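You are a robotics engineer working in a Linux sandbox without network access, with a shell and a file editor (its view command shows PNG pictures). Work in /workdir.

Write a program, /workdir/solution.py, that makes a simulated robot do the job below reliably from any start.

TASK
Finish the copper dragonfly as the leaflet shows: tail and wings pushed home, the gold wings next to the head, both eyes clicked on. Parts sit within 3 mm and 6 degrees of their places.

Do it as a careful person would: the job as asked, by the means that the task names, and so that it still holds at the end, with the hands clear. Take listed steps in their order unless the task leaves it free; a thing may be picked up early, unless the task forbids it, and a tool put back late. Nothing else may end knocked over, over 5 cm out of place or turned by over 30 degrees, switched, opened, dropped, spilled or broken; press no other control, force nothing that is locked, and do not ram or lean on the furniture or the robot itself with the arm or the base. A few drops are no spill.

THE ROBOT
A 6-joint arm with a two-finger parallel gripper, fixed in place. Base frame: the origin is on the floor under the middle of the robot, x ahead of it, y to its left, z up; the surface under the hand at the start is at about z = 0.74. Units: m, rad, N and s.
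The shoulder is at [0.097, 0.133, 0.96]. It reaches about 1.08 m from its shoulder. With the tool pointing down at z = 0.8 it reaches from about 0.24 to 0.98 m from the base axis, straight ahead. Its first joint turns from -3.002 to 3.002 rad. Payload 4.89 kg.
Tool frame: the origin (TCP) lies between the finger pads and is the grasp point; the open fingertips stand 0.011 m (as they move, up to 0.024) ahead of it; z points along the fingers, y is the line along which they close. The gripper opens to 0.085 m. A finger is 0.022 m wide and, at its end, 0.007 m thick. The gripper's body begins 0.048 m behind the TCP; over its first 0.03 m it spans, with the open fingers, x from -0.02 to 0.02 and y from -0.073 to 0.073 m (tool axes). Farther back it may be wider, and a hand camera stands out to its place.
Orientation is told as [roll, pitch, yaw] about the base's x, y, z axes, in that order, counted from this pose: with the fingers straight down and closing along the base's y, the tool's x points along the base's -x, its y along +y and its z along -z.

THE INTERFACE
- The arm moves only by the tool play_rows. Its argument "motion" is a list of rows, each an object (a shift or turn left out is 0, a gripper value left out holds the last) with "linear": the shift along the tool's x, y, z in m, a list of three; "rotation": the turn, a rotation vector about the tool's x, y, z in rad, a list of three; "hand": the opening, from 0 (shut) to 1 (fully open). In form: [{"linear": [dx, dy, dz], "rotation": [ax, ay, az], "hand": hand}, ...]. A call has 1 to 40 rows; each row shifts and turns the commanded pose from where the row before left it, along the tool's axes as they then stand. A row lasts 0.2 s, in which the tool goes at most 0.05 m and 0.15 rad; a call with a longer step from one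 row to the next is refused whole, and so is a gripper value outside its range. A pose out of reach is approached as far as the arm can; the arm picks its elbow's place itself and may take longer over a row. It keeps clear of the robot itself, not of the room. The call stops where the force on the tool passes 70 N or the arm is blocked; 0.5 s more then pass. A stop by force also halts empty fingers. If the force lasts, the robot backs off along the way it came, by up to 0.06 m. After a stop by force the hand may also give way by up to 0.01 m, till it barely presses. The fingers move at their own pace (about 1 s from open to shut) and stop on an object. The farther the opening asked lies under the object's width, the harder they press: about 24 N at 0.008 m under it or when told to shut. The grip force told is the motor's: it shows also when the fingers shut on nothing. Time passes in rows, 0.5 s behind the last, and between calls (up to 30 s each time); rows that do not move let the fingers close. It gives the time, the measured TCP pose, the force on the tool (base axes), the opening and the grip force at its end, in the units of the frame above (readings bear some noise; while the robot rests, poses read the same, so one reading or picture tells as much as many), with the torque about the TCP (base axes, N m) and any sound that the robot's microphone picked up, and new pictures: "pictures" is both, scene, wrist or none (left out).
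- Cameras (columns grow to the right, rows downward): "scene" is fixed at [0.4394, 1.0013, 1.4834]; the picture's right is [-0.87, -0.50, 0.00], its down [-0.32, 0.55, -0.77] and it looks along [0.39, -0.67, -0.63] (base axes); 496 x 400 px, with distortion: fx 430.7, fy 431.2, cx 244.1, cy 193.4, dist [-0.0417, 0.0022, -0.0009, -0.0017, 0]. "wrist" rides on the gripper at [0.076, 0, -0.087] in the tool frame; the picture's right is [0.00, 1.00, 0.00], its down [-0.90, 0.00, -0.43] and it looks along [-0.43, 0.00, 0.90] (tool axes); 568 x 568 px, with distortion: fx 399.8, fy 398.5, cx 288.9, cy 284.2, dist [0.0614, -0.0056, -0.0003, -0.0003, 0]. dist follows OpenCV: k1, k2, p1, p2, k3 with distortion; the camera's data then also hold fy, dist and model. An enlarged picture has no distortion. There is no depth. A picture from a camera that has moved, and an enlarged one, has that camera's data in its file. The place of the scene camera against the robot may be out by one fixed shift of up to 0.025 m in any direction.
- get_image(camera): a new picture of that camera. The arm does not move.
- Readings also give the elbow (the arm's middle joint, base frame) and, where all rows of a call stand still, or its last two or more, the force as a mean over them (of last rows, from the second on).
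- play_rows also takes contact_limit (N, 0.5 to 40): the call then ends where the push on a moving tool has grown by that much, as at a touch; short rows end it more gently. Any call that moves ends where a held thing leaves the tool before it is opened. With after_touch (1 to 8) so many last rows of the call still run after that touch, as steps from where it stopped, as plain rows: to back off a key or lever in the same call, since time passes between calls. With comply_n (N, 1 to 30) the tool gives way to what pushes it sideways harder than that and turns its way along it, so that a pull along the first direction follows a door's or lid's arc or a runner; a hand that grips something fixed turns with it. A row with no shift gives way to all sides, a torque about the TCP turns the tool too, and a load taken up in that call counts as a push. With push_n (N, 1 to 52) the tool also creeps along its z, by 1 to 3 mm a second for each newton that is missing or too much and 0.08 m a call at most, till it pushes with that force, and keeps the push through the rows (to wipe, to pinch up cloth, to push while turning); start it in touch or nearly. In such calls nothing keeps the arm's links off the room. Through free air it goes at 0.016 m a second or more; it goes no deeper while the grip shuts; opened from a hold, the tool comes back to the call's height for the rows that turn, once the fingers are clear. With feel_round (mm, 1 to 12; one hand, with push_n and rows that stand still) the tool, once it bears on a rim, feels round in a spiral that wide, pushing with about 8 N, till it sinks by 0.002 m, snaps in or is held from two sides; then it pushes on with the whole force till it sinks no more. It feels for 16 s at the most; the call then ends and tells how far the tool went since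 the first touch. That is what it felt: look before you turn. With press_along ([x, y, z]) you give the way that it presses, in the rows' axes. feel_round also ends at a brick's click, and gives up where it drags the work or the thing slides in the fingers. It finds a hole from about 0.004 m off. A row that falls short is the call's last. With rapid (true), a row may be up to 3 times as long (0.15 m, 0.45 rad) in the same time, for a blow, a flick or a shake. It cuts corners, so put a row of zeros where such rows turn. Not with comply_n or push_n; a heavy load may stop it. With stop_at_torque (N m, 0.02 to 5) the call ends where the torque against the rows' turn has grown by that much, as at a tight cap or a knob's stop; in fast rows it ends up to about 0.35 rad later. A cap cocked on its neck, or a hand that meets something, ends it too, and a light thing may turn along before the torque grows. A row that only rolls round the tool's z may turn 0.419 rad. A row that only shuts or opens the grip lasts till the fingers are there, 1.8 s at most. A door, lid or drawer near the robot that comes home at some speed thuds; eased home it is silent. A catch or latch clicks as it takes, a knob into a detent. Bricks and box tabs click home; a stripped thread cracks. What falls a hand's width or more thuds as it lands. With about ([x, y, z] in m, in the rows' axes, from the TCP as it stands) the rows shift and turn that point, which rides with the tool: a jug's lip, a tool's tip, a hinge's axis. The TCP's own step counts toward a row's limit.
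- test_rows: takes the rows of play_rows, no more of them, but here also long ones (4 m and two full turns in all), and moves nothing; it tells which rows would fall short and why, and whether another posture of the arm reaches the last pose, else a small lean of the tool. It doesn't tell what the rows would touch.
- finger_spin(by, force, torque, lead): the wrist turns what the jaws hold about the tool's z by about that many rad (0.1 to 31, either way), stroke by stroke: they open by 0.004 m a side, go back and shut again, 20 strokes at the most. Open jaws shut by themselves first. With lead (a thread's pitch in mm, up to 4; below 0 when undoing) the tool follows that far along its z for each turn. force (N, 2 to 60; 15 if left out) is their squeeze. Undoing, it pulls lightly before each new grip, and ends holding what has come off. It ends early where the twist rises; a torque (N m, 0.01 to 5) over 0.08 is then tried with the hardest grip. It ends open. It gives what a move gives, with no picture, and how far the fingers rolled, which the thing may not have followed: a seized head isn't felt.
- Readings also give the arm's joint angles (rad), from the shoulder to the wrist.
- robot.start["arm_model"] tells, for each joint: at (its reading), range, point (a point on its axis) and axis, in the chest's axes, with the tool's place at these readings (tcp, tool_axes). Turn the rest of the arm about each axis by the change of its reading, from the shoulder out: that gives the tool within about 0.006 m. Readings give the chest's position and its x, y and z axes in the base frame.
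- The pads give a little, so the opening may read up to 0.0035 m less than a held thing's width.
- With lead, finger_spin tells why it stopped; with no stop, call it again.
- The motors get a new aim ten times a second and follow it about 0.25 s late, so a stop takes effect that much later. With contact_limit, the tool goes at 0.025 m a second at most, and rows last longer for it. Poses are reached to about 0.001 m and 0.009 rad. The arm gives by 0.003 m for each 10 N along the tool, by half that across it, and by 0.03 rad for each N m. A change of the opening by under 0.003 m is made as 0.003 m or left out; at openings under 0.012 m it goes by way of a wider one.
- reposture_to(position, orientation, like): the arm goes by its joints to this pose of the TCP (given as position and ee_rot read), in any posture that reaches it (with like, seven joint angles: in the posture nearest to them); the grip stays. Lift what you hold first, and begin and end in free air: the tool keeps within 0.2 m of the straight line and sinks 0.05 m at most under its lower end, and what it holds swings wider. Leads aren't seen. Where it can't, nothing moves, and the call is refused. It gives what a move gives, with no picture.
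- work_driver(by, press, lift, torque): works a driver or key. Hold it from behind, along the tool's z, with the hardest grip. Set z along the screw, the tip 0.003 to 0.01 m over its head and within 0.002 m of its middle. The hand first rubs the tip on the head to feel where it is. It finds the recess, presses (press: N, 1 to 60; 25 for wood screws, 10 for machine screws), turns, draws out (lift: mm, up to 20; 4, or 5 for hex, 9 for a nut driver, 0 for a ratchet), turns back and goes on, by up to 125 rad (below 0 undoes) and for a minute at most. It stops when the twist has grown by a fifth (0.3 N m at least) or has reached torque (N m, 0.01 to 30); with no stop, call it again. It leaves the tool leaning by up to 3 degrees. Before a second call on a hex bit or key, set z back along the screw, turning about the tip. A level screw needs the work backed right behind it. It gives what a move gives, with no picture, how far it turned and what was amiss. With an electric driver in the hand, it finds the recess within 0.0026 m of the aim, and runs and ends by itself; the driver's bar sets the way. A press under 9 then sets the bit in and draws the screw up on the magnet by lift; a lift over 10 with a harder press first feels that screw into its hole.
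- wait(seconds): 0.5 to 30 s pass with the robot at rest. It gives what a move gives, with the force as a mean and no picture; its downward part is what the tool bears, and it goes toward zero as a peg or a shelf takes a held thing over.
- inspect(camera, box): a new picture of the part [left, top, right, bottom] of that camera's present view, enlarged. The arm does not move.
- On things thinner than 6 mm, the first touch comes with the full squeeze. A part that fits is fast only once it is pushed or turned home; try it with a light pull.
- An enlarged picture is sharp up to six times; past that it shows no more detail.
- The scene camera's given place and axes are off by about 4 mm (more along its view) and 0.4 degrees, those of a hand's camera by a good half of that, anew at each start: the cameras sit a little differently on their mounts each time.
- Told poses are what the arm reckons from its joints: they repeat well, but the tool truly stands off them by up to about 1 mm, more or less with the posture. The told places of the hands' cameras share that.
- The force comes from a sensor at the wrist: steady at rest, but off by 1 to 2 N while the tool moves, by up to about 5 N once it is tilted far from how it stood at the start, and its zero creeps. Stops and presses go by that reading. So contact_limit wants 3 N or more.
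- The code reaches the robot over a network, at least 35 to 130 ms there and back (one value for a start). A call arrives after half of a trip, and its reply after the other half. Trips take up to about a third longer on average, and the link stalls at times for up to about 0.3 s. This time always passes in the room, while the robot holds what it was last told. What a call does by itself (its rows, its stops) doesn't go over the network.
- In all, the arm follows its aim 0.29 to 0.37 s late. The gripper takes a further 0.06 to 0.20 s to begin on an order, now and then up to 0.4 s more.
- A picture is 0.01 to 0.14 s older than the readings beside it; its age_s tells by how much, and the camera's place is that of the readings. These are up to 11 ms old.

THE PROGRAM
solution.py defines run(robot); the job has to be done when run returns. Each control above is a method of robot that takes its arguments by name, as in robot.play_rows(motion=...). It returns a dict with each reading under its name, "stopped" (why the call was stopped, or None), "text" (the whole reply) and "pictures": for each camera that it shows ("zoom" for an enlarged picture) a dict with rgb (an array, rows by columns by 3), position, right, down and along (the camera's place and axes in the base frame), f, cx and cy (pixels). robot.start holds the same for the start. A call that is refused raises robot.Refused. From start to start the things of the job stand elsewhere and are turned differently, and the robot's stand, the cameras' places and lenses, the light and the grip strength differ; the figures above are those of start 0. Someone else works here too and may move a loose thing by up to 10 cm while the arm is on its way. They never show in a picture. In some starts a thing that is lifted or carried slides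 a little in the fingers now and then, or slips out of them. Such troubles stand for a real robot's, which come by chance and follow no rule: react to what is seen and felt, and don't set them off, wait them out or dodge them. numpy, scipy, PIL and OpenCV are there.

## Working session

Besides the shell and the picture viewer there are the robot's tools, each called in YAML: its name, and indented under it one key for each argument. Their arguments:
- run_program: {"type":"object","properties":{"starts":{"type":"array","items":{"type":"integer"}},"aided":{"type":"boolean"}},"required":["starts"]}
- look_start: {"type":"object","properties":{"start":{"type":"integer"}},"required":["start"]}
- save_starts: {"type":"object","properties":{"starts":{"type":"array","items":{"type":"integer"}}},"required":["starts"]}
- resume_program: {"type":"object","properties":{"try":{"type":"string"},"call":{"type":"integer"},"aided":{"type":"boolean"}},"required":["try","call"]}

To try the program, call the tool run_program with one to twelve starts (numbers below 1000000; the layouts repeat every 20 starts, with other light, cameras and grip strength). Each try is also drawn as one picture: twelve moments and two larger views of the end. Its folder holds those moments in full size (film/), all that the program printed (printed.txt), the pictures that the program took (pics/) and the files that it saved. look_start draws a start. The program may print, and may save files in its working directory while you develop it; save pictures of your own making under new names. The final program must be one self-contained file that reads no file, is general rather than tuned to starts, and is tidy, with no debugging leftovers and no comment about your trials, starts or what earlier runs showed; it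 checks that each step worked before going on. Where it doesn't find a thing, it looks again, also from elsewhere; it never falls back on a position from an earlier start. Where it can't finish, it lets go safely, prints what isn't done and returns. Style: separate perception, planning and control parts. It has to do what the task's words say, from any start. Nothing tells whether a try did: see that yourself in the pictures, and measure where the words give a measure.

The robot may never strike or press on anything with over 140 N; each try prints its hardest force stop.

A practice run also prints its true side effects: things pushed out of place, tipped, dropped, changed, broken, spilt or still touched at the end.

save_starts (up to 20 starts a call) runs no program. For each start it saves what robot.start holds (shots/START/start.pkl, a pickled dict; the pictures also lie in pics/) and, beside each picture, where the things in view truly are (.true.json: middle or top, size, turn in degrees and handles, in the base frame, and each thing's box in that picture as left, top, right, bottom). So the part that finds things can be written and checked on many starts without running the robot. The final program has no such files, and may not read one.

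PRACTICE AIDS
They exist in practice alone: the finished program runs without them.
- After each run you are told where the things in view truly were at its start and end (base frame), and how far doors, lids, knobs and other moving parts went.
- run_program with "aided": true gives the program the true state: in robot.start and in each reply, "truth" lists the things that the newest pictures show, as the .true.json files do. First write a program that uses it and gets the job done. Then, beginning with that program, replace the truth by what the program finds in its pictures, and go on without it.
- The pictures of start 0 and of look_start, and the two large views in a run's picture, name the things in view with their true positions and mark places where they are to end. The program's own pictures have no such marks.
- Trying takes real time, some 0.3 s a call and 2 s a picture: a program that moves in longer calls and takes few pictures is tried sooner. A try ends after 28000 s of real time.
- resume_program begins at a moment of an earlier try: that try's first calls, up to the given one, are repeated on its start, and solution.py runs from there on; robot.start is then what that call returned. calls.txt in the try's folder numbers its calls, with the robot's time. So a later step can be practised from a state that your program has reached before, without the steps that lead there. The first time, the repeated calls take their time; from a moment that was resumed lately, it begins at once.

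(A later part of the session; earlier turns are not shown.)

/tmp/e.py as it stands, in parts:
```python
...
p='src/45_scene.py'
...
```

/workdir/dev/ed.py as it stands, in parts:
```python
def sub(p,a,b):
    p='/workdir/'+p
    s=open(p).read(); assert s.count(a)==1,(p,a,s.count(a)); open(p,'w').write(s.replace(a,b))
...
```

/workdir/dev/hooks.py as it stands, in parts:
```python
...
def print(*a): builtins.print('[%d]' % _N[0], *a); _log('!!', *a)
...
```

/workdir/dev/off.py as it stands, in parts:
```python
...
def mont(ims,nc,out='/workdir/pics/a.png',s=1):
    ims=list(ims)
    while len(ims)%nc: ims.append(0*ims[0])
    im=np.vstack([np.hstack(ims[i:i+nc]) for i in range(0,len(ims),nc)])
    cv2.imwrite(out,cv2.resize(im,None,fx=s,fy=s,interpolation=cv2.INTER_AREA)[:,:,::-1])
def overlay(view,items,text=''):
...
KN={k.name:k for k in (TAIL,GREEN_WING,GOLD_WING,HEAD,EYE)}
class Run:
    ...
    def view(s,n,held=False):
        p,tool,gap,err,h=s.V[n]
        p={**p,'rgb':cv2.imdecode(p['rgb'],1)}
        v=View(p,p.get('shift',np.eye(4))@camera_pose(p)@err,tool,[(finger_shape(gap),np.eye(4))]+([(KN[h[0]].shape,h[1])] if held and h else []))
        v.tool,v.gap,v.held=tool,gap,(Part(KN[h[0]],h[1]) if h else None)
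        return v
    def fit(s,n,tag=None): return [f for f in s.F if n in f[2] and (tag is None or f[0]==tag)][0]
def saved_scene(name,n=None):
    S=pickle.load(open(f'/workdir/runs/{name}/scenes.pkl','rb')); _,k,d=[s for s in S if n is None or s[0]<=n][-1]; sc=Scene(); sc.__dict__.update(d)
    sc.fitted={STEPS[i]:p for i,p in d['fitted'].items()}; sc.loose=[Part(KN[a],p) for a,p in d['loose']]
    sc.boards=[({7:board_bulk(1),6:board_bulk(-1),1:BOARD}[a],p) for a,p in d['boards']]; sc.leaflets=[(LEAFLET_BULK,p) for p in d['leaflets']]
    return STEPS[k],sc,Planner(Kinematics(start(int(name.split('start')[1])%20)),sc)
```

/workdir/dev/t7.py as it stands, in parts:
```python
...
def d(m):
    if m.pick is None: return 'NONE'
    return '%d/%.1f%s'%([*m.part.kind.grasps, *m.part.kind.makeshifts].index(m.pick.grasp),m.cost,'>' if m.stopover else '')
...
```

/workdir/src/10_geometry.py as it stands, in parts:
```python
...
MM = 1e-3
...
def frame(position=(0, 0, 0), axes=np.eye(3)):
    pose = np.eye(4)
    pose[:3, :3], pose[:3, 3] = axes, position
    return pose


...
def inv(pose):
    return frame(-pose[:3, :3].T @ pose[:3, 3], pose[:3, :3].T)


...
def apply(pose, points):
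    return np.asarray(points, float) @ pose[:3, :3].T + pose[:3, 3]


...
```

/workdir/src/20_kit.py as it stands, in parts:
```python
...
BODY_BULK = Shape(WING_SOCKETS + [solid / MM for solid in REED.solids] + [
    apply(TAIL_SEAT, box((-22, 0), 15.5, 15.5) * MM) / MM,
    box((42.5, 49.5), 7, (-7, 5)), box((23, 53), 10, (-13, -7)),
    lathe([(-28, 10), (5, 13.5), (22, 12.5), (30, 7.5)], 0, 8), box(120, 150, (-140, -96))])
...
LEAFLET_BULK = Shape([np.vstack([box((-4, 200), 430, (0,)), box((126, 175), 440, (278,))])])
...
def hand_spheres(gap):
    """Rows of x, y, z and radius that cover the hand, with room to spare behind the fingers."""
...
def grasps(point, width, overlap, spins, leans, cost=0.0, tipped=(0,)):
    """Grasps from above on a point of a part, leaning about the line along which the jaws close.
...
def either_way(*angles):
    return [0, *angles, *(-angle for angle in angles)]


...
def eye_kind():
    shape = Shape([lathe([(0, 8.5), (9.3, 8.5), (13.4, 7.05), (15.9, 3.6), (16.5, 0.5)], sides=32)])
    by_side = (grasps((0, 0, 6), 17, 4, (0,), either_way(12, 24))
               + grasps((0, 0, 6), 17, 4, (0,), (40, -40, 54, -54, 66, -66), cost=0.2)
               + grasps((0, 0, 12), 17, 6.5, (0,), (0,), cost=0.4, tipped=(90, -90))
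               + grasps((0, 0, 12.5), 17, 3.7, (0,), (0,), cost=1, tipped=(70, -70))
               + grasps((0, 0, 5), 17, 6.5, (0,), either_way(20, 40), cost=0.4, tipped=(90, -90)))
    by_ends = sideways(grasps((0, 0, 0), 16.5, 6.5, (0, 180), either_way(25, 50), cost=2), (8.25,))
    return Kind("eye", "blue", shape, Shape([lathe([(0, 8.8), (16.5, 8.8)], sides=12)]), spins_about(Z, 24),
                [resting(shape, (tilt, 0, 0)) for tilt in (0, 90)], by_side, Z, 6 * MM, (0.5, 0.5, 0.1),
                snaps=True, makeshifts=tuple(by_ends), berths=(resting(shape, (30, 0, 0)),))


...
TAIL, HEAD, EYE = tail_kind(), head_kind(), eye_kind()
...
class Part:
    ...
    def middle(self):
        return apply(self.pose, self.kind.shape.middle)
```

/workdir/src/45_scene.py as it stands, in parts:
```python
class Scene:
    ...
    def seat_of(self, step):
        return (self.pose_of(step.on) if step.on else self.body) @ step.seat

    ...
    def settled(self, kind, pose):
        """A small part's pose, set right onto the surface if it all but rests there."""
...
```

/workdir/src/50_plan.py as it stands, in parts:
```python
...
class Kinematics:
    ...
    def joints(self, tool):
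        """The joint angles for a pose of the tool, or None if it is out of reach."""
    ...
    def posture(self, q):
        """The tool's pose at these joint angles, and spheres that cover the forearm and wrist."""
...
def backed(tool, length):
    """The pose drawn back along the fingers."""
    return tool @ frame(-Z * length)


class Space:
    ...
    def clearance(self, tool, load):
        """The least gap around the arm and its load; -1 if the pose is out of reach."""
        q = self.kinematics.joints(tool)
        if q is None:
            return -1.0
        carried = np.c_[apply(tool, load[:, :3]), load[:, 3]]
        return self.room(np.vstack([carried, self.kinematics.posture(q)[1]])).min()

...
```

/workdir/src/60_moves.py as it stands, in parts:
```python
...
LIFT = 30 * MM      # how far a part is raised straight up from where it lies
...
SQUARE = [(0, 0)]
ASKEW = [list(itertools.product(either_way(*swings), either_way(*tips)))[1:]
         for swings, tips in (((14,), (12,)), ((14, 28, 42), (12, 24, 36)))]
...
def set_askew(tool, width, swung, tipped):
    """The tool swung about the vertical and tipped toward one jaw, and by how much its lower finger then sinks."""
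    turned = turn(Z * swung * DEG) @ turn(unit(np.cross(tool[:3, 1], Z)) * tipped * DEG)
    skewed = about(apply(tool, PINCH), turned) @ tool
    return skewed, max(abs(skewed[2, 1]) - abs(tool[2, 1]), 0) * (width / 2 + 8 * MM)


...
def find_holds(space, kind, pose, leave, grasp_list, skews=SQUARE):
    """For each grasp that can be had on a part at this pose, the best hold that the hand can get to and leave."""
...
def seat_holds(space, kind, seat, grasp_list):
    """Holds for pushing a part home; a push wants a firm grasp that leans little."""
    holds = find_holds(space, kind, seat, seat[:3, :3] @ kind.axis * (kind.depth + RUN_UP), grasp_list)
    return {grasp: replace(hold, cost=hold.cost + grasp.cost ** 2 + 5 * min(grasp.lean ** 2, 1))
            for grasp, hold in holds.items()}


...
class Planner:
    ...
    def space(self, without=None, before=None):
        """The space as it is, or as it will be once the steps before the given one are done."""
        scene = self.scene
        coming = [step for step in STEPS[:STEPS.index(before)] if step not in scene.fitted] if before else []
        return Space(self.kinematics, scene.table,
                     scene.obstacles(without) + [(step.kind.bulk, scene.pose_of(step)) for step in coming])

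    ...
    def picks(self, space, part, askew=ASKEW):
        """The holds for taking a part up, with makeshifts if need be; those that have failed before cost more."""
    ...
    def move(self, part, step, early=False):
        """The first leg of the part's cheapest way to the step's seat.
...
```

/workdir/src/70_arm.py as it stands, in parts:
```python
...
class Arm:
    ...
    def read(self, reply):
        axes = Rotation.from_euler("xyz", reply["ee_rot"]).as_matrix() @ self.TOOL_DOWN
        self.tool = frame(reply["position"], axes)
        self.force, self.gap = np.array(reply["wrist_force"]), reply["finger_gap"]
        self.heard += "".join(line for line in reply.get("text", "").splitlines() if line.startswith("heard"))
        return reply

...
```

run_program:
  starts: [1,2,3,6,9,10,11,12,14,15,17,19]
  aided: true

```text
start 1: the program ran to its end; ended at 1499 s after 568 calls; force stops 0; side effects: none; picture: runs/029_start1/film.png
truly, at the start (base frame, m): dragonfly body middle [0.807, -0.029, 0.817], turned -160.0 degrees; narrow gold wing middle [0.611, 0.284, 0.774], turned 117.0 degrees; narrow gold wing middle [0.632, -0.252, 0.774], turned -102.0 degrees; broad green wing middle [0.69, 0.316, 0.774], turned 117.0 degrees; broad green wing middle [0.717, -0.263, 0.774], turned -102.0 degrees; jointed tail middle [0.799, -0.284, 0.774], turned -102.0 degrees; dragonfly head middle [0.846, 0.262, 0.752], turned -136.0 degrees; bead eye middle [0.517, 0.172, 0.748], turned 165.0 degrees; bead eye middle [0.574, -0.101, 0.748], turned 65.0 degrees; tail board middle [0.714, -0.265, 0.757], turned -102.0 degrees
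truly, at the end (base frame, m): dragonfly body middle [0.807, -0.029, 0.817], turned -160.0 degrees; narrow gold wing middle [0.877, 0.024, 0.905], turned 31.0 degrees; narrow gold wing middle [0.719, -0.033, 0.905], turned -171.0 degrees; broad green wing middle [0.889, -0.031, 0.903], turned 5.0 degrees; broad green wing middle [0.746, -0.083, 0.903], turned -145.0 degrees; jointed tail middle [0.841, -0.121, 0.899], turned -69.0 degrees; dragonfly head middle [0.791, 0.014, 0.887], turned -160.0 degrees; bead eye middle [0.804, 0.018, 0.904], turned 40.0 degrees; bead eye middle [0.779, 0.009, 0.904], turned 9.0 degrees; tail board middle [0.714, -0.265, 0.757], turned -102.0 degrees; dragonfly leaflet middle [0.999, 0.313, 0.873], turned -79.0 degrees; head board middle [0.687, 0.317, 0.756], turned -63.0 degrees
[69] Looking again, as the head slipped out of the fingers.
[104] Looking again, as the head slipped out of the fingers.
[140] Looking again, as the head slipped out of the fingers.
[176] Looking again, as the head is not to be made out in the fingers.
[188] put_aside  
[217] Looking again, as the head slipped out of the fingers.
[339] Looking again, as the gold wing slipped out of the fingers.
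[374] Looking again, as the gold wing slipped out of the fingers.
[568] The dragonfly is finished.
pictures 177 real 2430 cpu 425

start 2: the program ran to its end; ended at 1469 s after 607 calls; force stops 0; side effects: df eye0 on the floor; picture: runs/029_start2/film.png
truly, at the start (base frame, m): dragonfly body middle [0.693, 0.253, 0.817], turned -10.0 degrees; narrow gold wing middle [0.554, 0.491, 0.774], turned 106.0 degrees; narrow gold wing middle [0.666, 0.003, 0.774], turned -72.0 degrees; broad green wing middle [0.638, 0.507, 0.774], turned 106.0 degrees; broad green wing middle [0.745, 0.036, 0.774], turned -72.0 degrees; jointed tail middle [0.826, 0.06, 0.774], turned -72.0 degrees; dragonfly head middle [0.729, 0.363, 0.752], turned 11.0 degrees; bead eye middle [0.487, 0.285, 0.748], turned -7.0 degrees; bead eye middle [0.529, 0.307, 0.748], turned 158.0 degrees
truly, at the end (base frame, m): dragonfly body middle [0.693, 0.253, 0.817], turned -10.0 degrees; narrow gold wing middle [0.606, 0.24, 0.905], turned -179.0 degrees; narrow gold wing middle [0.772, 0.212, 0.905], turned -21.0 degrees; broad green wing middle [0.623, 0.295, 0.903], turned 155.0 degrees; broad green wing middle [0.773, 0.269, 0.903], turned 5.0 degrees; jointed tail middle [0.709, 0.349, 0.899], turned 81.0 degrees; dragonfly head middle [0.685, 0.207, 0.887], turned 171.0 degrees; bead eye middle [0.562, -0.185, 0.008], turned -75.0 degrees; bead eye middle [0.699, 0.205, 0.904], turned 171.0 degrees; tail board middle [0.743, 0.033, 0.757], turned -72.0 degrees; head board middle [0.635, 0.509, 0.756], turned -74.0 degrees
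[59] Looking again, as the head is not where it was.
[95] Looking again, as the head slipped out of the fingers.
[198] Looking again, as the green wing is not where it was.
[352] Looking again, as the head slipped out of the fingers.
[381] Looking again, as a move was cut short.
[470] Looking again, as the eye slipped out of the fingers.
[504] Looking again, as the right eye is not to be seen.
[538] Looking again, as the right eye is not to be seen.
[572] Looking again, as the right eye is not to be seen.
[606] Looking again, as the right eye is not to be seen.
[607] Not done: right eye.
pictures 212 real 2390 cpu 401

start 3: the program ran to its end; ended at 958 s after 434 calls; force stops 0; side effects: df fore1 was dropped, not set down; df hind0 was dropped, not set down; df tail was dropped, not set down; picture: runs/029_start3/film.png
truly, at the start (base frame, m): dragonfly body middle [0.708, 0.15, 0.817], turned 101.0 degrees; narrow gold wing middle [0.536, 0.449, 0.774], turned 78.0 degrees; narrow gold wing middle [0.708, -0.101, 0.774], turned -81.0 degrees; broad green wing middle [0.617, 0.425, 0.774], turned 78.0 degrees; broad green wing middle [0.791, -0.08, 0.774], turned -81.0 degrees; jointed tail middle [0.875, -0.07, 0.774], turned -81.0 degrees; dragonfly head middle [0.693, 0.37, 0.772], turned -102.0 degrees; bead eye middle [0.584, 0.208, 0.748], turned -76.0 degrees; bead eye middle [0.568, 0.137, 0.748], turned 37.0 degrees; tail board middle [0.789, -0.083, 0.757], turned -81.0 degrees
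truly, at the end (base frame, m): dragonfly body middle [0.708, 0.15, 0.817], turned 101.0 degrees; narrow gold wing middle [0.718, 0.237, 0.905], turned 90.0 degrees; narrow gold wing middle [0.75, 0.072, 0.905], turned -68.0 degrees; broad green wing middle [0.664, 0.218, 0.903], turned 116.0 degrees; broad green wing middle [0.694, 0.069, 0.903], turned -94.0 degrees; jointed tail middle [0.612, 0.129, 0.899], turned -168.0 degrees; dragonfly head middle [0.753, 0.159, 0.887], turned 102.0 degrees; bead eye middle [0.756, 0.146, 0.904], turned -28.0 degrees; bead eye middle [0.75, 0.172, 0.904], turned -45.0 degrees; tail board middle [0.789, -0.083, 0.757], turned -81.0 degrees; head board middle [0.615, 0.427, 0.756], turned -102.0 degrees; dragonfly leaflet middle [0.947, 0.516, 0.873], turned -82.0 degrees
[70] Looking again, as the tail slipped out of the fingers.
[106] Looking again, as the tail slipped out of the fingers.
[170] Looking again, as the green wing slipped out of the fingers.
[266] Looking again, as the gold wing slipped out of the fingers.
[434] The dragonfly is finished.
pictures 134 real 1421 cpu 153

start 6: the program ran to its end; ended at 1384 s after 576 calls; force stops 0; side effects: none; picture: runs/029_start6/film.png
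truly, at the start (base frame, m): dragonfly body middle [0.843, 0.141, 0.817], turned -3.0 degrees; narrow gold wing middle [0.608, 0.349, 0.774], turned 82.0 degrees; narrow gold wing middle [0.68, -0.079, 0.774], turned -102.0 degrees; broad green wing middle [0.691, 0.33, 0.774], turned 82.0 degrees; broad green wing middle [0.765, -0.089, 0.774], turned -102.0 degrees; jointed tail middle [0.848, -0.109, 0.774], turned -102.0 degrees; dragonfly head middle [0.796, 0.294, 0.772], turned 131.0 degrees; bead eye middle [0.685, 0.154, 0.748], turned 113.0 degrees; bead eye middle [0.608, 0.139, 0.748], turned 16.0 degrees; head board middle [0.689, 0.333, 0.756], turned -98.0 degrees
truly, at the end (base frame, m): dragonfly body middle [0.843, 0.141, 0.817], turned -3.0 degrees; narrow gold wing middle [0.926, 0.11, 0.905], turned -14.0 degrees; narrow gold wing middle [0.758, 0.12, 0.905], turned -173.0 degrees; broad green wing middle [0.921, 0.166, 0.903], turned 12.0 degrees; broad green wing middle [0.769, 0.176, 0.903], turned 162.0 degrees; jointed tail middle [0.85, 0.239, 0.899], turned 86.0 degrees; dragonfly head middle [0.841, 0.095, 0.887], turned -4.0 degrees; bead eye middle [0.827, 0.096, 0.904], turned -150.0 degrees; bead eye middle [0.854, 0.094, 0.904], turned 86.0 degrees; tail board middle [0.762, -0.091, 0.757], turned -102.0 degrees; head board middle [0.69, 0.333, 0.756], turned -98.0 degrees
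[154] Looking again, as the green wing slipped out of the fingers.
[251] Looking again, as the gold wing slipped out of the fingers.
[314] Looking again, as the head slipped out of the fingers.
[408] Looking again, as the eye slipped out of the fingers.
[495] Looking again, as the eye is not where it was.
[576] The dragonfly is finished.
pictures 177 real 2091 cpu 301

start 9: the program ran to its end; ended at 1420 s after 554 calls; force stops 0; side effects: none; picture: runs/029_start9/film.png
truly, at the start (base frame, m): dragonfly body middle [0.843, 0.142, 0.817], turned -158.0 degrees; narrow gold wing middle [0.726, 0.37, 0.774], turned 116.0 degrees; narrow gold wing middle [0.721, -0.101, 0.774], turned -104.0 degrees; broad green wing middle [0.806, 0.4, 0.774], turned 116.0 degrees; broad green wing middle [0.806, -0.114, 0.774], turned -104.0 degrees; jointed tail middle [0.888, -0.136, 0.774], turned -104.0 degrees; dragonfly head middle [0.903, 0.327, 0.754], turned 63.0 degrees; bead eye middle [0.7, 0.037, 0.748], turned 103.0 degrees; bead eye middle [0.634, 0.169, 0.748], turned -31.0 degrees; head board middle [0.802, 0.401, 0.756], turned -64.0 degrees
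truly, at the end (base frame, m): dragonfly body middle [0.843, 0.142, 0.817], turned -158.0 degrees; narrow gold wing middle [0.911, 0.198, 0.905], turned 33.0 degrees; narrow gold wing middle [0.755, 0.135, 0.905], turned -169.0 degrees; broad green wing middle [0.925, 0.142, 0.903], turned 7.0 degrees; broad green wing middle [0.784, 0.085, 0.903], turned -143.0 degrees; jointed tail middle [0.88, 0.051, 0.9], turned -68.0 degrees; dragonfly head middle [0.826, 0.184, 0.887], turned -158.0 degrees; bead eye middle [0.838, 0.189, 0.904], turned 70.0 degrees; bead eye middle [0.813, 0.179, 0.904], turned 146.0 degrees; head board middle [0.802, 0.401, 0.756], turned -64.0 degrees; tail board middle [0.803, -0.116, 0.757], turned -104.0 degrees; dragonfly leaflet middle [1.079, 0.478, 0.873], turned -84.0 degrees
[67] Looking again, as the head slipped out of the fingers.
[129] Looking again, as the tail slipped out of the fingers.
[308] Looking again, as the head slipped out of the fingers.
[374] Looking again, as the eye slipped out of the fingers.
[412] Looking again, as the eye slipped out of the fingers.
[554] The dragonfly is finished.
pictures 167 real 2262 cpu 388

start 10: the program ran to its end; ended at 764 s after 326 calls; force stops 0; side effects: none; picture: runs/029_start10/film.png
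truly, at the start (base frame, m): dragonfly body middle [0.827, 0.177, 0.817], turned 5.0 degrees; narrow gold wing middle [0.706, 0.368, 0.774], turned 121.0 degrees; narrow gold wing middle [0.666, -0.139, 0.774], turned -55.0 degrees; broad green wing middle [0.783, 0.406, 0.774], turned 121.0 degrees; broad green wing middle [0.732, -0.084, 0.774], turned -55.0 degrees; jointed tail middle [0.803, -0.037, 0.774], turned -55.0 degrees; dragonfly head middle [0.884, 0.379, 0.772], turned 172.0 degrees; bead eye middle [0.661, 0.205, 0.748], turned -135.0 degrees; bead eye middle [0.603, 0.222, 0.748], turned -163.0 degrees; tail board middle [0.731, -0.088, 0.757], turned -55.0 degrees; head board middle [0.779, 0.407, 0.756], turned -59.0 degrees
truly, at the end (base frame, m): dragonfly body middle [0.827, 0.177, 0.817], turned 5.0 degrees; narrow gold wing middle [0.961, 0.409, 0.744], turned -102.0 degrees; narrow gold wing middle [0.913, 0.158, 0.905], turned -6.0 degrees; broad green wing middle [0.748, 0.2, 0.903], turned 170.0 degrees; broad green wing middle [0.9, 0.214, 0.903], turned 20.0 degrees; jointed tail middle [0.818, 0.275, 0.899], turned 95.0 degrees; dragonfly head middle [0.884, 0.379, 0.772], turned 172.0 degrees; bead eye middle [0.661, 0.205, 0.748], turned -135.0 degrees; bead eye middle [0.603, 0.222, 0.748], turned -163.0 degrees; head board middle [0.779, 0.407, 0.756], turned -59.0 degrees; dragonfly leaflet middle [1.086, 0.417, 0.873], turned -86.0 degrees; tail board middle [0.731, -0.088, 0.757], turned -55.0 degrees
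[119] Looking again, as the green wing slipped out of the fingers.
[208] Looking again, as the gold wing slipped out of the fingers.
[259] Looking again, as the right gold wing is out of reach.
[281] Looking again, as the right gold wing is out of reach.
[303] Looking again, as the right gold wing is out of reach.
[325] Looking again, as the right gold wing is out of reach.
[326] Not done: right gold wing, head, left eye, right eye.
pictures 116 real 1190 cpu 149

start 11: the program ran to its end; ended at 1489 s after 637 calls; force stops 0; side effects: df hind1 was dropped, not set down; df hind0 was dropped, not set down; picture: runs/029_start11/film.png
truly, at the start (base frame, m): dragonfly body middle [0.707, 0.182, 0.817], turned -114.0 degrees; narrow gold wing middle [0.643, 0.466, 0.774], turned 89.0 degrees; narrow gold wing middle [0.666, -0.128, 0.774], turned -65.0 degrees; broad green wing middle [0.728, 0.457, 0.774], turned 89.0 degrees; broad green wing middle [0.74, -0.085, 0.774], turned -65.0 degrees; jointed tail middle [0.818, -0.051, 0.774], turned -65.0 degrees; dragonfly head middle [0.857, 0.407, 0.754], turned 108.0 degrees; bead eye middle [0.686, 0.304, 0.748], turned 38.0 degrees; bead eye middle [0.588, 0.189, 0.748], turned 29.0 degrees
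truly, at the end (base frame, m): dragonfly body middle [0.707, 0.182, 0.817], turned -114.0 degrees; narrow gold wing middle [0.648, 0.116, 0.905], turned -125.0 degrees; narrow gold wing middle [0.718, 0.269, 0.905], turned 77.0 degrees; broad green wing middle [0.765, 0.239, 0.903], turned 51.0 degrees; broad green wing middle [0.703, 0.1, 0.903], turned -99.0 degrees; jointed tail middle [0.797, 0.142, 0.899], turned -24.0 degrees; dragonfly head middle [0.665, 0.201, 0.887], turned -114.0 degrees; bead eye middle [0.66, 0.188, 0.904], turned 115.0 degrees; bead eye middle [0.671, 0.213, 0.904], turned -81.0 degrees; head board middle [0.725, 0.46, 0.756], turned -91.0 degrees; tail board middle [0.739, -0.088, 0.757], turned -65.0 degrees
[70] Looking again, as the head slipped out of the fingers.
[158] Looking again, as the green wing slipped out of the fingers.
[195] Looking again, as the green wing slipped out of the fingers.
[261] Looking again, as the green wing slipped out of the fingers.
[321] push_again  
[363] Looking again, as the gold wing slipped out of the fingers.
[436] Looking again, as the head slipped out of the fingers.
[474] Looking again, as the head slipped out of the fingers.
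[580] Looking again, as the eye is not where it was.
[637] The dragonfly is finished.
pictures 201 real 2148 cpu 282

start 12: the program ran to its end; ended at 1170 s after 484 calls; force stops 0; side effects: none; picture: runs/029_start12/film.png
truly, at the start (base frame, m): dragonfly body middle [0.658, 0.241, 0.817], turned 142.0 degrees; narrow gold wing middle [0.602, 0.463, 0.774], turned 100.0 degrees; narrow gold wing middle [0.549, -0.002, 0.774], turned -108.0 degrees; broad green wing middle [0.687, 0.471, 0.774], turned 100.0 degrees; broad green wing middle [0.632, -0.021, 0.774], turned -108.0 degrees; jointed tail middle [0.712, -0.049, 0.774], turned -108.0 degrees; dragonfly head middle [0.796, 0.477, 0.772], turned 61.0 degrees; bead eye middle [0.515, 0.343, 0.748], turned -130.0 degrees; bead eye middle [0.521, 0.158, 0.748], turned 79.0 degrees; head board middle [0.685, 0.473, 0.756], turned -80.0 degrees; tail board middle [0.629, -0.022, 0.757], turned -108.0 degrees
truly, at the end (base frame, m): dragonfly body middle [0.658, 0.242, 0.817], turned 142.0 degrees; narrow gold wing middle [0.63, 0.266, 0.852], turned 133.0 degrees; narrow gold wing middle [0.609, 0.315, 0.905], turned 130.0 degrees; broad green wing middle [0.58, 0.265, 0.903], turned 157.0 degrees; broad green wing middle [0.699, 0.171, 0.903], turned -53.0 degrees; jointed tail middle [0.597, 0.165, 0.9], turned -128.0 degrees; dragonfly head middle [0.84, -0.14, 0.754], turned 0.0 degrees; bead eye middle [0.515, 0.343, 0.748], turned -130.0 degrees; bead eye middle [0.521, 0.158, 0.748], turned 79.0 degrees; head board middle [0.685, 0.473, 0.756], turned -80.0 degrees; tail board middle [0.629, -0.022, 0.757], turned -108.0 degrees; dragonfly leaflet middle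 [1.005, 0.418, 0.873], turned -77.0 degrees
[173] Looking again, as the gold wing slipped out of the fingers.
[225] Looking again, as the gold wing slipped out of the fingers.
[286] Looking again, as the gold wing slipped out of the fingers.
[357] Looking again, as the right gold wing is not to be seen.
[399] Looking again, as the right gold wing is not to be seen.
[441] Looking again, as the right gold wing is not to be seen.
[483] Looking again, as the right gold wing is not to be seen.
[484] Not done: right gold wing, head, left eye, right eye.
pictures 186 real 1863 cpu 274

start 14: the program ran to its end; ended at 1457 s after 591 calls; force stops 0; side effects: none; picture: runs/029_start14/film.png
truly, at the start (base frame, m): dragonfly body middle [0.781, 0.137, 0.817], turned 14.0 degrees; narrow gold wing middle [0.608, 0.391, 0.774], turned 104.0 degrees; narrow gold wing middle [0.584, -0.134, 0.774], turned -75.0 degrees; broad green wing middle [0.692, 0.404, 0.774], turned 104.0 degrees; broad green wing middle [0.665, -0.105, 0.774], turned -75.0 degrees; jointed tail middle [0.748, -0.086, 0.774], turned -75.0 degrees; dragonfly head middle [0.754, 0.313, 0.754], turned 42.0 degrees; bead eye middle [0.644, 0.112, 0.748], turned -146.0 degrees; bead eye middle [0.561, 0.25, 0.748], turned 168.0 degrees; head board middle [0.689, 0.406, 0.756], turned -76.0 degrees
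truly, at the end (base frame, m): dragonfly body middle [0.781, 0.137, 0.817], turned 14.0 degrees; narrow gold wing middle [0.869, 0.132, 0.905], turned 3.0 degrees; narrow gold wing middle [0.706, 0.09, 0.905], turned -155.0 degrees; broad green wing middle [0.7, 0.147, 0.903], turned 179.0 degrees; broad green wing middle [0.847, 0.184, 0.903], turned 29.0 degrees; jointed tail middle [0.757, 0.231, 0.9], turned 104.0 degrees; dragonfly head middle [0.792, 0.092, 0.887], turned -166.0 degrees; bead eye middle [0.779, 0.089, 0.904], turned 73.0 degrees; bead eye middle [0.805, 0.095, 0.904], turned -112.0 degrees; tail board middle [0.664, -0.109, 0.757], turned -76.0 degrees; head board middle [0.689, 0.406, 0.756], turned -76.0 degrees
[67] Looking again, as the head slipped out of the fingers.
[101] Looking again, as the head slipped out of the fingers.
[164] Looking again, as the green wing slipped out of the fingers.
[257] Looking again, as the green wing slipped out of the fingers.
[299] Looking again, as the eye slipped out of the fingers.
[387] Looking again, as the green wing slipped out of the fingers.
[591] The dragonfly is finished.
pictures 180 real 2490 cpu 471

start 15: the program ran to its end; ended at 955 s after 448 calls; force stops 0; side effects: df head on the floor; picture: runs/029_start15/film.png
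truly, at the start (base frame, m): dragonfly body middle [0.913, 0.111, 0.817], turned -162.0 degrees; narrow gold wing middle [0.747, 0.4, 0.774], turned 97.0 degrees; narrow gold wing middle [0.775, -0.176, 0.774], turned -57.0 degrees; broad green wing middle [0.832, 0.403, 0.774], turned 97.0 degrees; broad green wing middle [0.842, -0.123, 0.774], turned -57.0 degrees; jointed tail middle [0.914, -0.078, 0.774], turned -57.0 degrees; dragonfly head middle [0.976, 0.356, 0.752], turned 105.0 degrees; bead eye middle [0.791, 0.149, 0.748], turned 68.0 degrees; bead eye middle [0.701, 0.129, 0.748], turned -72.0 degrees
truly, at the end (base frame, m): dragonfly body middle [0.982, 0.133, 0.817], turned -162.0 degrees; narrow gold wing middle [0.894, 0.133, 0.905], turned -173.0 degrees; narrow gold wing middle [1.055, 0.184, 0.905], turned 29.0 degrees; broad green wing middle [0.919, 0.081, 0.903], turned -147.0 degrees; broad green wing middle [1.064, 0.128, 0.903], turned 3.0 degrees; jointed tail middle [1.013, 0.04, 0.899], turned -72.0 degrees; bead eye middle [0.791, 0.149, 0.748], turned 68.0 degrees; bead eye middle [0.701, 0.129, 0.748], turned -72.0 degrees; tail board middle [0.841, -0.127, 0.757], turned -57.0 degrees; head board middle [0.827, 0.405, 0.756], turned -83.0 degrees; dragonfly leaflet middle [1.155, 0.492, 0.873], turned -81.0 degrees
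[91] Looking again, as the head slipped out of the fingers.
[126] Looking again, as the head slipped out of the fingers.
[202] Looking again, as the green wing slipped out of the fingers.
[351] Looking again, as the head is not to be seen.
[383] Looking again, as the head is not to be seen.
[415] Looking again, as the head is not to be seen.
[447] Looking again, as the head is not to be seen.
[448] Not done: head, left eye, right eye.
pictures 166 real 1442 cpu 151

start 17: the program ran to its end; ended at 1045 s after 434 calls; force stops 0; side effects: none; picture: runs/029_start17/film.png
truly, at the start (base frame, m): dragonfly body middle [0.9, -0.022, 0.817], turned -99.0 degrees; narrow gold wing middle [0.623, 0.242, 0.774], turned 91.0 degrees; narrow gold wing middle [0.664, -0.251, 0.774], turned -105.0 degrees; broad green wing middle [0.708, 0.236, 0.774], turned 91.0 degrees; broad green wing middle [0.748, -0.266, 0.774], turned -105.0 degrees; jointed tail middle [0.829, -0.29, 0.774], turned -105.0 degrees; dragonfly head middle [0.76, 0.132, 0.752], turned 167.0 degrees; bead eye middle [0.66, -0.007, 0.748], turned 17.0 degrees; bead eye middle [0.654, 0.094, 0.748], turned 38.0 degrees; head board middle [0.705, 0.239, 0.756], turned -89.0 degrees
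truly, at the end (base frame, m): dragonfly body middle [0.9, -0.022, 0.817], turned -99.0 degrees; narrow gold wing middle [0.887, 0.066, 0.905], turned 92.0 degrees; narrow gold wing middle [0.86, -0.1, 0.905], turned -110.0 degrees; broad green wing middle [0.942, 0.049, 0.903], turned 66.0 degrees; broad green wing middle [0.917, -0.102, 0.903], turned -85.0 degrees; jointed tail middle [0.997, -0.038, 0.9], turned -10.0 degrees; dragonfly head middle [0.97, 0.141, 0.752], turned 62.0 degrees; bead eye middle [0.66, -0.007, 0.748], turned 17.0 degrees; bead eye middle [0.654, 0.094, 0.748], turned 38.0 degrees; tail board middle [0.745, -0.268, 0.757], turned -105.0 degrees; head board middle [0.705, 0.239, 0.756], turned -89.0 degrees; dragonfly leaflet middle [0.98, 0.389, 0.873], turned -84.0 degrees
[127] Looking again, as the green wing slipped out of the fingers.
[189] push_again  
[205] Looking again, as the gold wing slipped out of the fingers.
[268] Looking again, as the gold wing slipped out of the fingers.
[334] Looking again, as the head slipped out of the fingers.
[358] Looking again, as the head is out of reach.
[383] Looking again, as the head is out of reach.
[408] Looking again, as the head is out of reach.
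[433] Looking again, as the head is out of reach.
[434] Not done: head, left eye, right eye.
pictures 149 real 1889 cpu 332

start 19: the program ran to its end; ended at 1615 s after 626 calls; force stops 0; side effects: none; picture: runs/029_start19/film.png
truly, at the start (base frame, m): dragonfly body middle [0.954, 0.17, 0.817], turned 14.0 degrees; narrow gold wing middle [0.658, 0.481, 0.774], turned 60.0 degrees; narrow gold wing middle [0.705, -0.07, 0.774], turned -101.0 degrees; broad green wing middle [0.728, 0.432, 0.774], turned 60.0 degrees; broad green wing middle [0.789, -0.08, 0.774], turned -101.0 degrees; jointed tail middle [0.872, -0.099, 0.774], turned -101.0 degrees; dragonfly head middle [0.923, 0.326, 0.754], turned 95.0 degrees; bead eye middle [0.655, 0.213, 0.748], turned 31.0 degrees; bead eye middle [0.613, 0.238, 0.748], turned -111.0 degrees
truly, at the end (base frame, m): dragonfly body middle [0.954, 0.17, 0.817], turned 14.0 degrees; narrow gold wing middle [1.042, 0.164, 0.905], turned 3.0 degrees; narrow gold wing middle [0.878, 0.125, 0.905], turned -156.0 degrees; broad green wing middle [0.873, 0.181, 0.903], turned 179.0 degrees; broad green wing middle [1.02, 0.217, 0.903], turned 29.0 degrees; jointed tail middle [0.931, 0.266, 0.899], turned 103.0 degrees; dragonfly head middle [0.964, 0.126, 0.887], turned -166.0 degrees; bead eye middle [0.977, 0.129, 0.904], turned -46.0 degrees; bead eye middle [0.713, 0.193, 0.748], turned -99.0 degrees; tail board middle [0.786, -0.081, 0.757], turned -101.0 degrees
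[100] Looking again, as the tail slipped out of the fingers.
[275] Looking again, as the head can't be fitted as it sits in the fingers.
[286] put_aside  
[352] Looking again, as the eye slipped out of the fingers.
[390] Looking again, as the eye slipped out of the fingers.
[430] Looking again, as the eye slipped out of the fingers.
[470] Looking again, as the eye slipped out of the fingers.
[547] Looking again, as the right eye is out of reach.
[573] Looking again, as the right eye is out of reach.
[599] Looking again, as the right eye is out of reach.
[625] Looking again, as the right eye is out of reach.
[626] Not done: right eye.
pictures 212 real 2610 cpu 577
```

```bash
cd /workdir; cat > dev/t26.py <<'E'
exec(open('/workdir/dev/off.py').read())
for name in sys.argv[1:]:
    st,sc,pl=saved_scene(name); k=st.kind; part=[p for p in sc.loose if p.kind is k][-1]; sp=pl.space(part)
    names=['table']+[ {id(BODY_BULK):'body',id(LEAFLET_BULK):'leaf',**{id(q.bulk):q.name for q in KN.values()}}.get(id(sh),'board')+str(j) for sh,_ in sp.obstacles for j in range(len(sh.planes))]
    res=[]
    for gi,g in enumerate([*k.grasps,*k.makeshifts]):
        for s in k.symmetries:
          for sk in SQUARE+(ASKEW[0] if len(k.symmetries)<3 else []):
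            tool,sunk=set_askew(part.pose@s@g.tool,g.width,*sk); tool=frame(Z*sunk)@tool
            if tool[2,2]>0 or sunk>4*MM or pl.kinematics.joints(tool) is None: continue
            h=hand_spheres(g.width+7*MM); S=np.vstack([np.c_[apply(tool,h[:,:3]),h[:,3]],pl.kinematics.posture(pl.kinematics.joints(tool))[1]])
            H=np.maximum.reduceat(S[:,:3]@sp.planes[:,:3].T+sp.planes[:,3],sp.firsts,axis=1)-S[:,3:]
            a,b=np.unravel_index(H.argmin(),H.shape); res.append((H.min()/MM,gi,sk,names[b],(h[a]/MM).round().tolist() if a<len(h) else 'arm'))
    res.sort(reverse=True)
    print(name,k.name,(apply(inv(sc.body),part.pose[:3,3])/MM).round(),part.pose[2,:3],'z',(part.middle[2]-sc.table)/MM,'picks',len(pl.picks(sp,part)),'seats',len(seat_holds(sp,k,sc.seat_of(st),k.grasps)))
    for r in res[:3]: print('    %.1f'%r[0],*r[1:])
E
OMP_NUM_THREADS=1 python dev/t26.py 029_start19 029_start17 029_start10; python - <<'E'
exec(open('/workdir/dev/off.py').read())
ims=[]
for s,nth in ((19,-1),(17,-1),(10,-1)):
    R=Run(f'029_start{s}'); f=[f for f in R.F if f[0]=='fp' and f[5]>0.66][nth]
    ims.append(overlay(R.view(f[2][0]),[(KN[f[1]].shape,f[4])],f'{s} {f[2][0]}'))
R=Run('029_start12'); fs=[f for f in R.F if f[0]=='fp' and 290<f[2][0]<357]
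for f in fs: print(f[2],round(f[5],2),(f[4][:3,3]/MM).round())
f=fs[0]
for n in f[2][:3]: ims.append(overlay(R.view(n),[(KN[f[1]].shape,f[4])],f'12 {n}'))
mont(ims,3,s=0.75)
E
```

```text
029_start19 eye [ -78. -229. -125.] [ 0.   -0.01 -1.  ] z 6.6013010887313595 picks 0 seats 8
    -3.7 23 (0, 0) table [-8.0, -16.0, 20.0, 4.0]
    -3.8 23 (0, 0) table [-8.0, -16.0, 20.0, 4.0]
    -3.8 23 (0, 0) table [-8.0, -16.0, 20.0, 4.0]
029_start17 head [ -55. -168. -128.] [ 0.1  -0.99  0.05] z 11.879703485426552 picks 0 seats 23
    -13.1 111 (14, -12) leaf0 [0.0, 0.0, -120.0, 46.0]
    -19.7 111 (0, -12) leaf0 [0.0, 0.0, -120.0, 46.0]
    -23.0 117 (14, -12) body6 [0.0, 0.0, -192.0, 46.0]
029_start10 gold wing [-271.  171. -135.] [-0.03  0.03  1.  ] z 2.9639477352498833 picks 0 seats 14
    -10.2 50 (-14, 0) tail1 arm
    -10.2 43 (-14, 0) tail1 arm
    -11.3 50 (0, 0) head1 [8.0, 38.0, -27.0, 17.0]
[304, 306] 0.92 [642.  11. 774.]
[322, 324] 0.54 [691. 237. 767.]
```

View /workdir/pics/a.png

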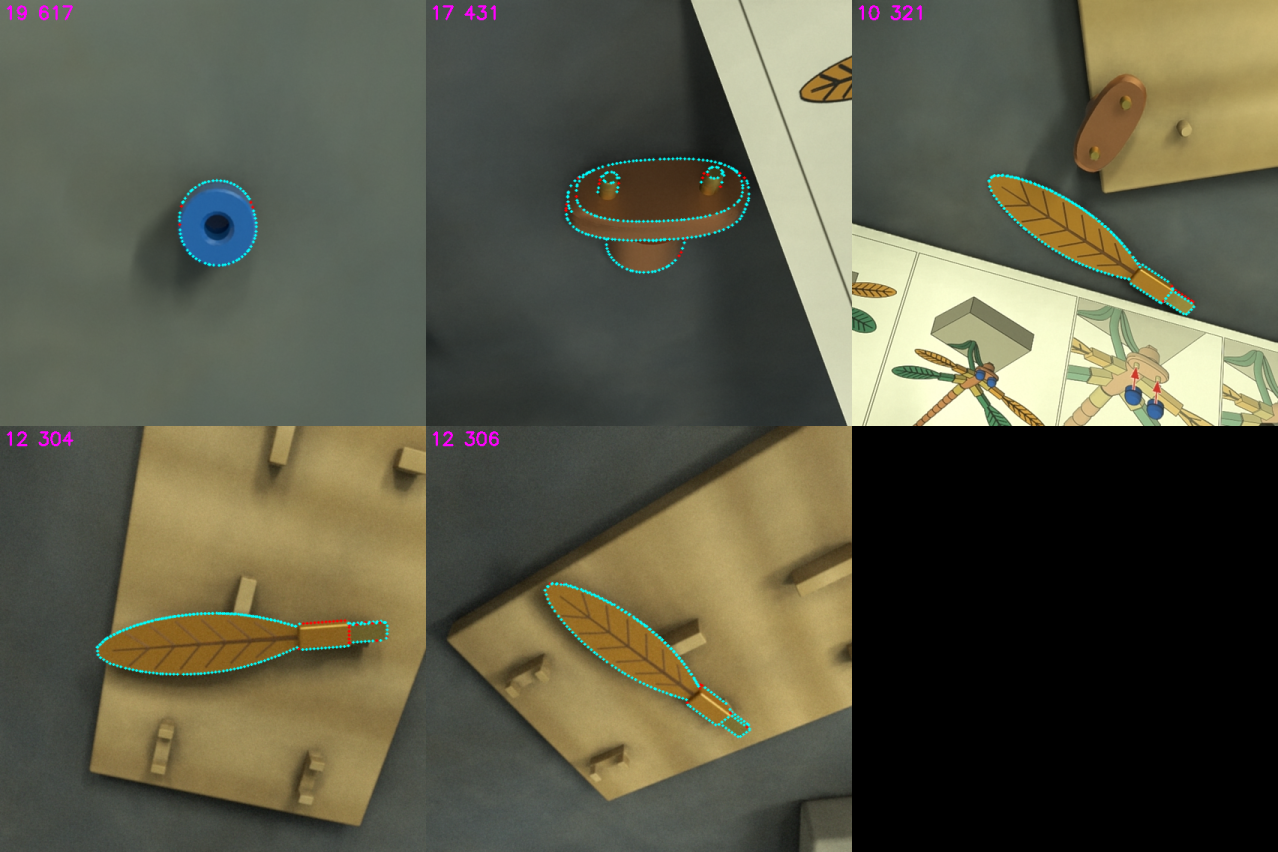

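```bash
cd /workdir && python - <<'E'
exec(open('dev/ed.py').read())
p='src/20_kit.py'
sub(p,'''either_way(20, 40), cost=0.4, tipped=(90, -90)))
''','''either_way(20, 40), cost=0.4, tipped=(90, -90))
               + grasps((0, 0, 5), 17, 5, (0,), (25, -25, 38, -38, 50, -50), cost=0.4, tipped=(180,)))
''')
sub(p,'for tilt in (0, 90)], by_side','for tilt in (0, 90, 109.5, 144, 180)], by_side')
E
cat > dev/t27.py <<'E'
exec(open('/workdir/dev/t7.py').read().split("if __name__")[0])
st,sc,pl=saved_scene('029_start19'); part=sc.loose[-1]; part.pose=sc.settled(EYE,part.pose)
for n in range(5):
    t0=time.time(); m=pl.move(part,st); print(d(m),m.stopover and m.stopover.pose[2,:3],'%.0fs'%(time.time()-t0))
    if not m.stopover: break
    part.pose=m.stopover.pose
    if part.pose[2,2]>0.8: part.pose=frame(part.pose[:3,3]*(1,1,0)+Z*sc.table)
E
OMP_NUM_THREADS=1 python dev/t27.py; grep "^\[2[5-8][0-9]\]" runs/029_start19/log.txt | grep -v "fitted \|survey" | cut -c1-130; for r in 027 028 029; do echo $r $(cat runs/${r}_*/log.txt | grep -c TAKE) $(cat runs/${r}_*/log.txt | grep -c slipped) $(cat runs/${r}_*/log.txt | grep -c DROP); done; grep -B3 -A8 "push_again" runs/029_start17/log.txt | cut -c1-120 | head -8; grep "^\[3[78][0-9]\]" runs/029_start2/log.txt | cut -c1-130
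```

```text
25/30.0> [-0.59 -0.   -0.81] 22s
27/30.0> [-0.59 -0.   -0.81] 26s
27/30.0> [-0.59 -0.   -0.81] 26s
27/30.0> [-0.59 -0.   -0.81] 17s
27/30.0> [-0.59 -0.   -0.81] 19s
[250]   held True s=0.86 n=[216] x1 [0.  0.5 0.4] [-0.1  1.6 -0.3] gap 12.0
[254]   held True s=0.97 n=[122] x1 [-0.1 -0.6 -0.4] [-0.   0.1  0. ] gap 12.0
[254]   body None s=0.93 n=[322] x1 [-0.1  0.4 -0. ] [ 0.  0. -0.]
[257] PUSH right gold wing True [ 0.1 -0.1 -0.1] F [ 0.5 -0.3  0.2]  34.8 stopped in row 28
[261]   body None s=0.93 n=[305] x1 [-0.4 -0.7 -0. ] [ 0.  0. -0.]
[261] TAKE head 14 cost 9.1  skew [0. 0. 0.] w 23
[263]   part head  s=0.94 n=[343] x1 [-0.1  0.2  0.1] [0.2 0.2 0. ]
[267]   part head  s=0.86 n=[351] x1 [ 0.1 -0.1  0. ] [ 0.   0.1 -0. ]
[272]   held True s=0.97 n=[255] x1 [0.  0.1 0.2] [ 0.2 -0.1  0.1] gap 23.2
[274]   body None s=0.93 n=[435] x1 [ 0.3  0.2 -0. ] [0. 0. 0.]
[275]   held True s=0.92 n=[255] x1 [-0.8 -0.2  0.7] [-0.1  2.1  0. ] gap 23.2
[280]     stop: stopped in row 10: the force on the tool changed b 
[286] find_part head True s=0.89 n=[254, 250] x7 [ 680.  -340.   754.2] [ 682.4 -339.4  754.2] z [-0.0, -0.0, 1.0]
[286] !! put_aside  
027 120 42 37
028 144 44 32
029 158 52 45
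[177]   fitted left green wing True s=0.89 n=[103] x1 [ 0.8 -0.  -0. ] [-0.1  1.1 -0.6]
[177]   fitted right green wing True s=0.86 n=[131] x1 [0.6 0.  0. ] [-0.1 -0.1  0.4]
[187] PUSH tail True [1.3 0.2 0. ] F [ 0.8  0.1 -0.9]  22.8 stopped in row 5:
[189] !! push_again  
[191]   body None s=0.93 n=[367] x1 [0.1 0.1 0. ] [ 0. -0. -0.]
[191]   fitted tail True s=0.98 n=[100] x1 [ 0.5 -0.  -0. ] [-0.   1.1 -0.1]
[191]   fitted left green wing True s=0.82 n=[103] x1 [ 0.3 -0.1 -0. ] [-0.1  1.2 -0.7]
[191]   fitted right green wing True s=0.88 n=[131] x1 [ 0.1  0.  -0. ] [-0.   0.6  0.3]
[372] find_part head True s=0.85 n=[217, 215] x7 [ 672.1 -151.6  755.7] [ 674.2 -152.7  752.4] z [-0.0, 1.0, 0.05]
[373]     miss [-1.2 -0.2  1.8] [0.4 0.1 0.2]
[374]   body None s=0.90 n=[344] x1 [0.2 0.2 0. ] [ 0. -0.  0.]
[374]   fitted tail True s=0.94 n=[116] x1 [ 0.6  0.  -0. ] [0.  1.3 0.5]
[374]   fitted left green wing True s=0.86 n=[108] x1 [ 0.  -0.1 -0. ] [ 0.  -0.2 -0.3]
[374]   fitted right green wing True s=0.94 n=[108] x1 [ 0.4 -0.  -0. ] [-0.1  1.1  0.1]
[374]   fitted left gold wing True s=0.92 n=[138] x1 [-0.1 -0.1 -0. ] [ 0.1  0.2 -0.3]
[374]   fitted right gold wing True s=0.86 n=[72] x1 [ 0.6  0.1 -0. ] [-0.1  0.7  0.2]
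[374] TAKE head 26 cost 4.1  skew [0. 0. 0.] w 49
[376]   part head  s=0.81 n=[303] x1 [-0.6  0.2 -0. ] [ 0.2 -0.5  0.1]
[380]   part head  s=0.69 n=[324] x1 [0.4 0.  0.5] [-0.1 -3.3  0.8]
[381]     stop: stopped in row 3: the force on the tool changed by 
[381] !! Looking again, as a move was cut short.
[382]     miss [-1.7 -0.2 -1.4] [ 0.9  0.5 -0.4]
[388]     miss [0.3 1.1 2. ] [0.1 0.1 0. ]
```

```bash
cd /workdir && python - <<'E'
exec(open('dev/ed.py').read())
p='src/20_kit.py'
sub(p,'''grasps((0, 0, 5), 17, 5, (0,), (25, -25, 38, -38, 50, -50), cost=0.4, tipped=(180,)))''','''grasps((0, 0, 3.5), 17, 2.5, (0,), (0,), cost=1, tipped=(118, -118)))
    upended = grasps((0, 0, 5), 17, 5, (0,), either_way(20, 40), tipped=(180,))''')
sub(p,'makeshifts=tuple(by_ends)','makeshifts=(*upended, *by_ends)')
E
OMP_NUM_THREADS=1 python dev/t27.py; OMP_NUM_THREADS=1 python - <<'E'
exec(open('/workdir/dev/off.py').read())
st,sc,pl=saved_scene('029_start2',374); part=[p for p in sc.loose if p.kind is HEAD][0]; sp=pl.space(part)
h=find_holds(sp,HEAD,part.pose,Z*LIFT,[HEAD.grasps[26]])[HEAD.grasps[26]]
print([round(sp.clearance(backed(h.tool,b*MM),hand_spheres(h.opening))/MM,1) for b in (35,22,10,0)],[round(pl.space().clearance(backed(h.tool,b*MM),hand_spheres(h.opening))/MM,1) for b in (35,22,10,0)],h.tool[:3,2],pl.kinematics.joints(h.tool))
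R=Run('029_start2'); mont([overlay(R.view(n),[(HEAD.shape,R.fit(n)[4])]) for n in (376,380)],2,s=0.8)
E
grep "^381 " runs/029_start2/calls.txt; grep "^\[40[0-9]\]" runs/029_start2/log.txt | grep -v "fitted\|miss" | cut -c1-130
```

```text
26/30.0> [-1. -0.  0.] 16s
19/8.0> [0.5  0.   0.87] 6s
3/0.5 None 1s
[np.float64(11.0), np.float64(7.0), np.float64(3.3), np.float64(0.2)] [np.float64(11.0), np.float64(7.0), np.float64(3.3), np.float64(0.2)] [-0.38  0.87 -0.31] [-0.65  1.26  0.74  0.79  1.09  0.17]
381 1002.6 s play_rows
[401]   part head  s=0.79 n=[314] x1 [-0.8 -0.2 -0.4] [ 0.   3.7 -0. ]
[405]   part head  s=0.74 n=[320] x1 [-0.9 -0.  -0.2] [-0.   1.5  0.4]
```

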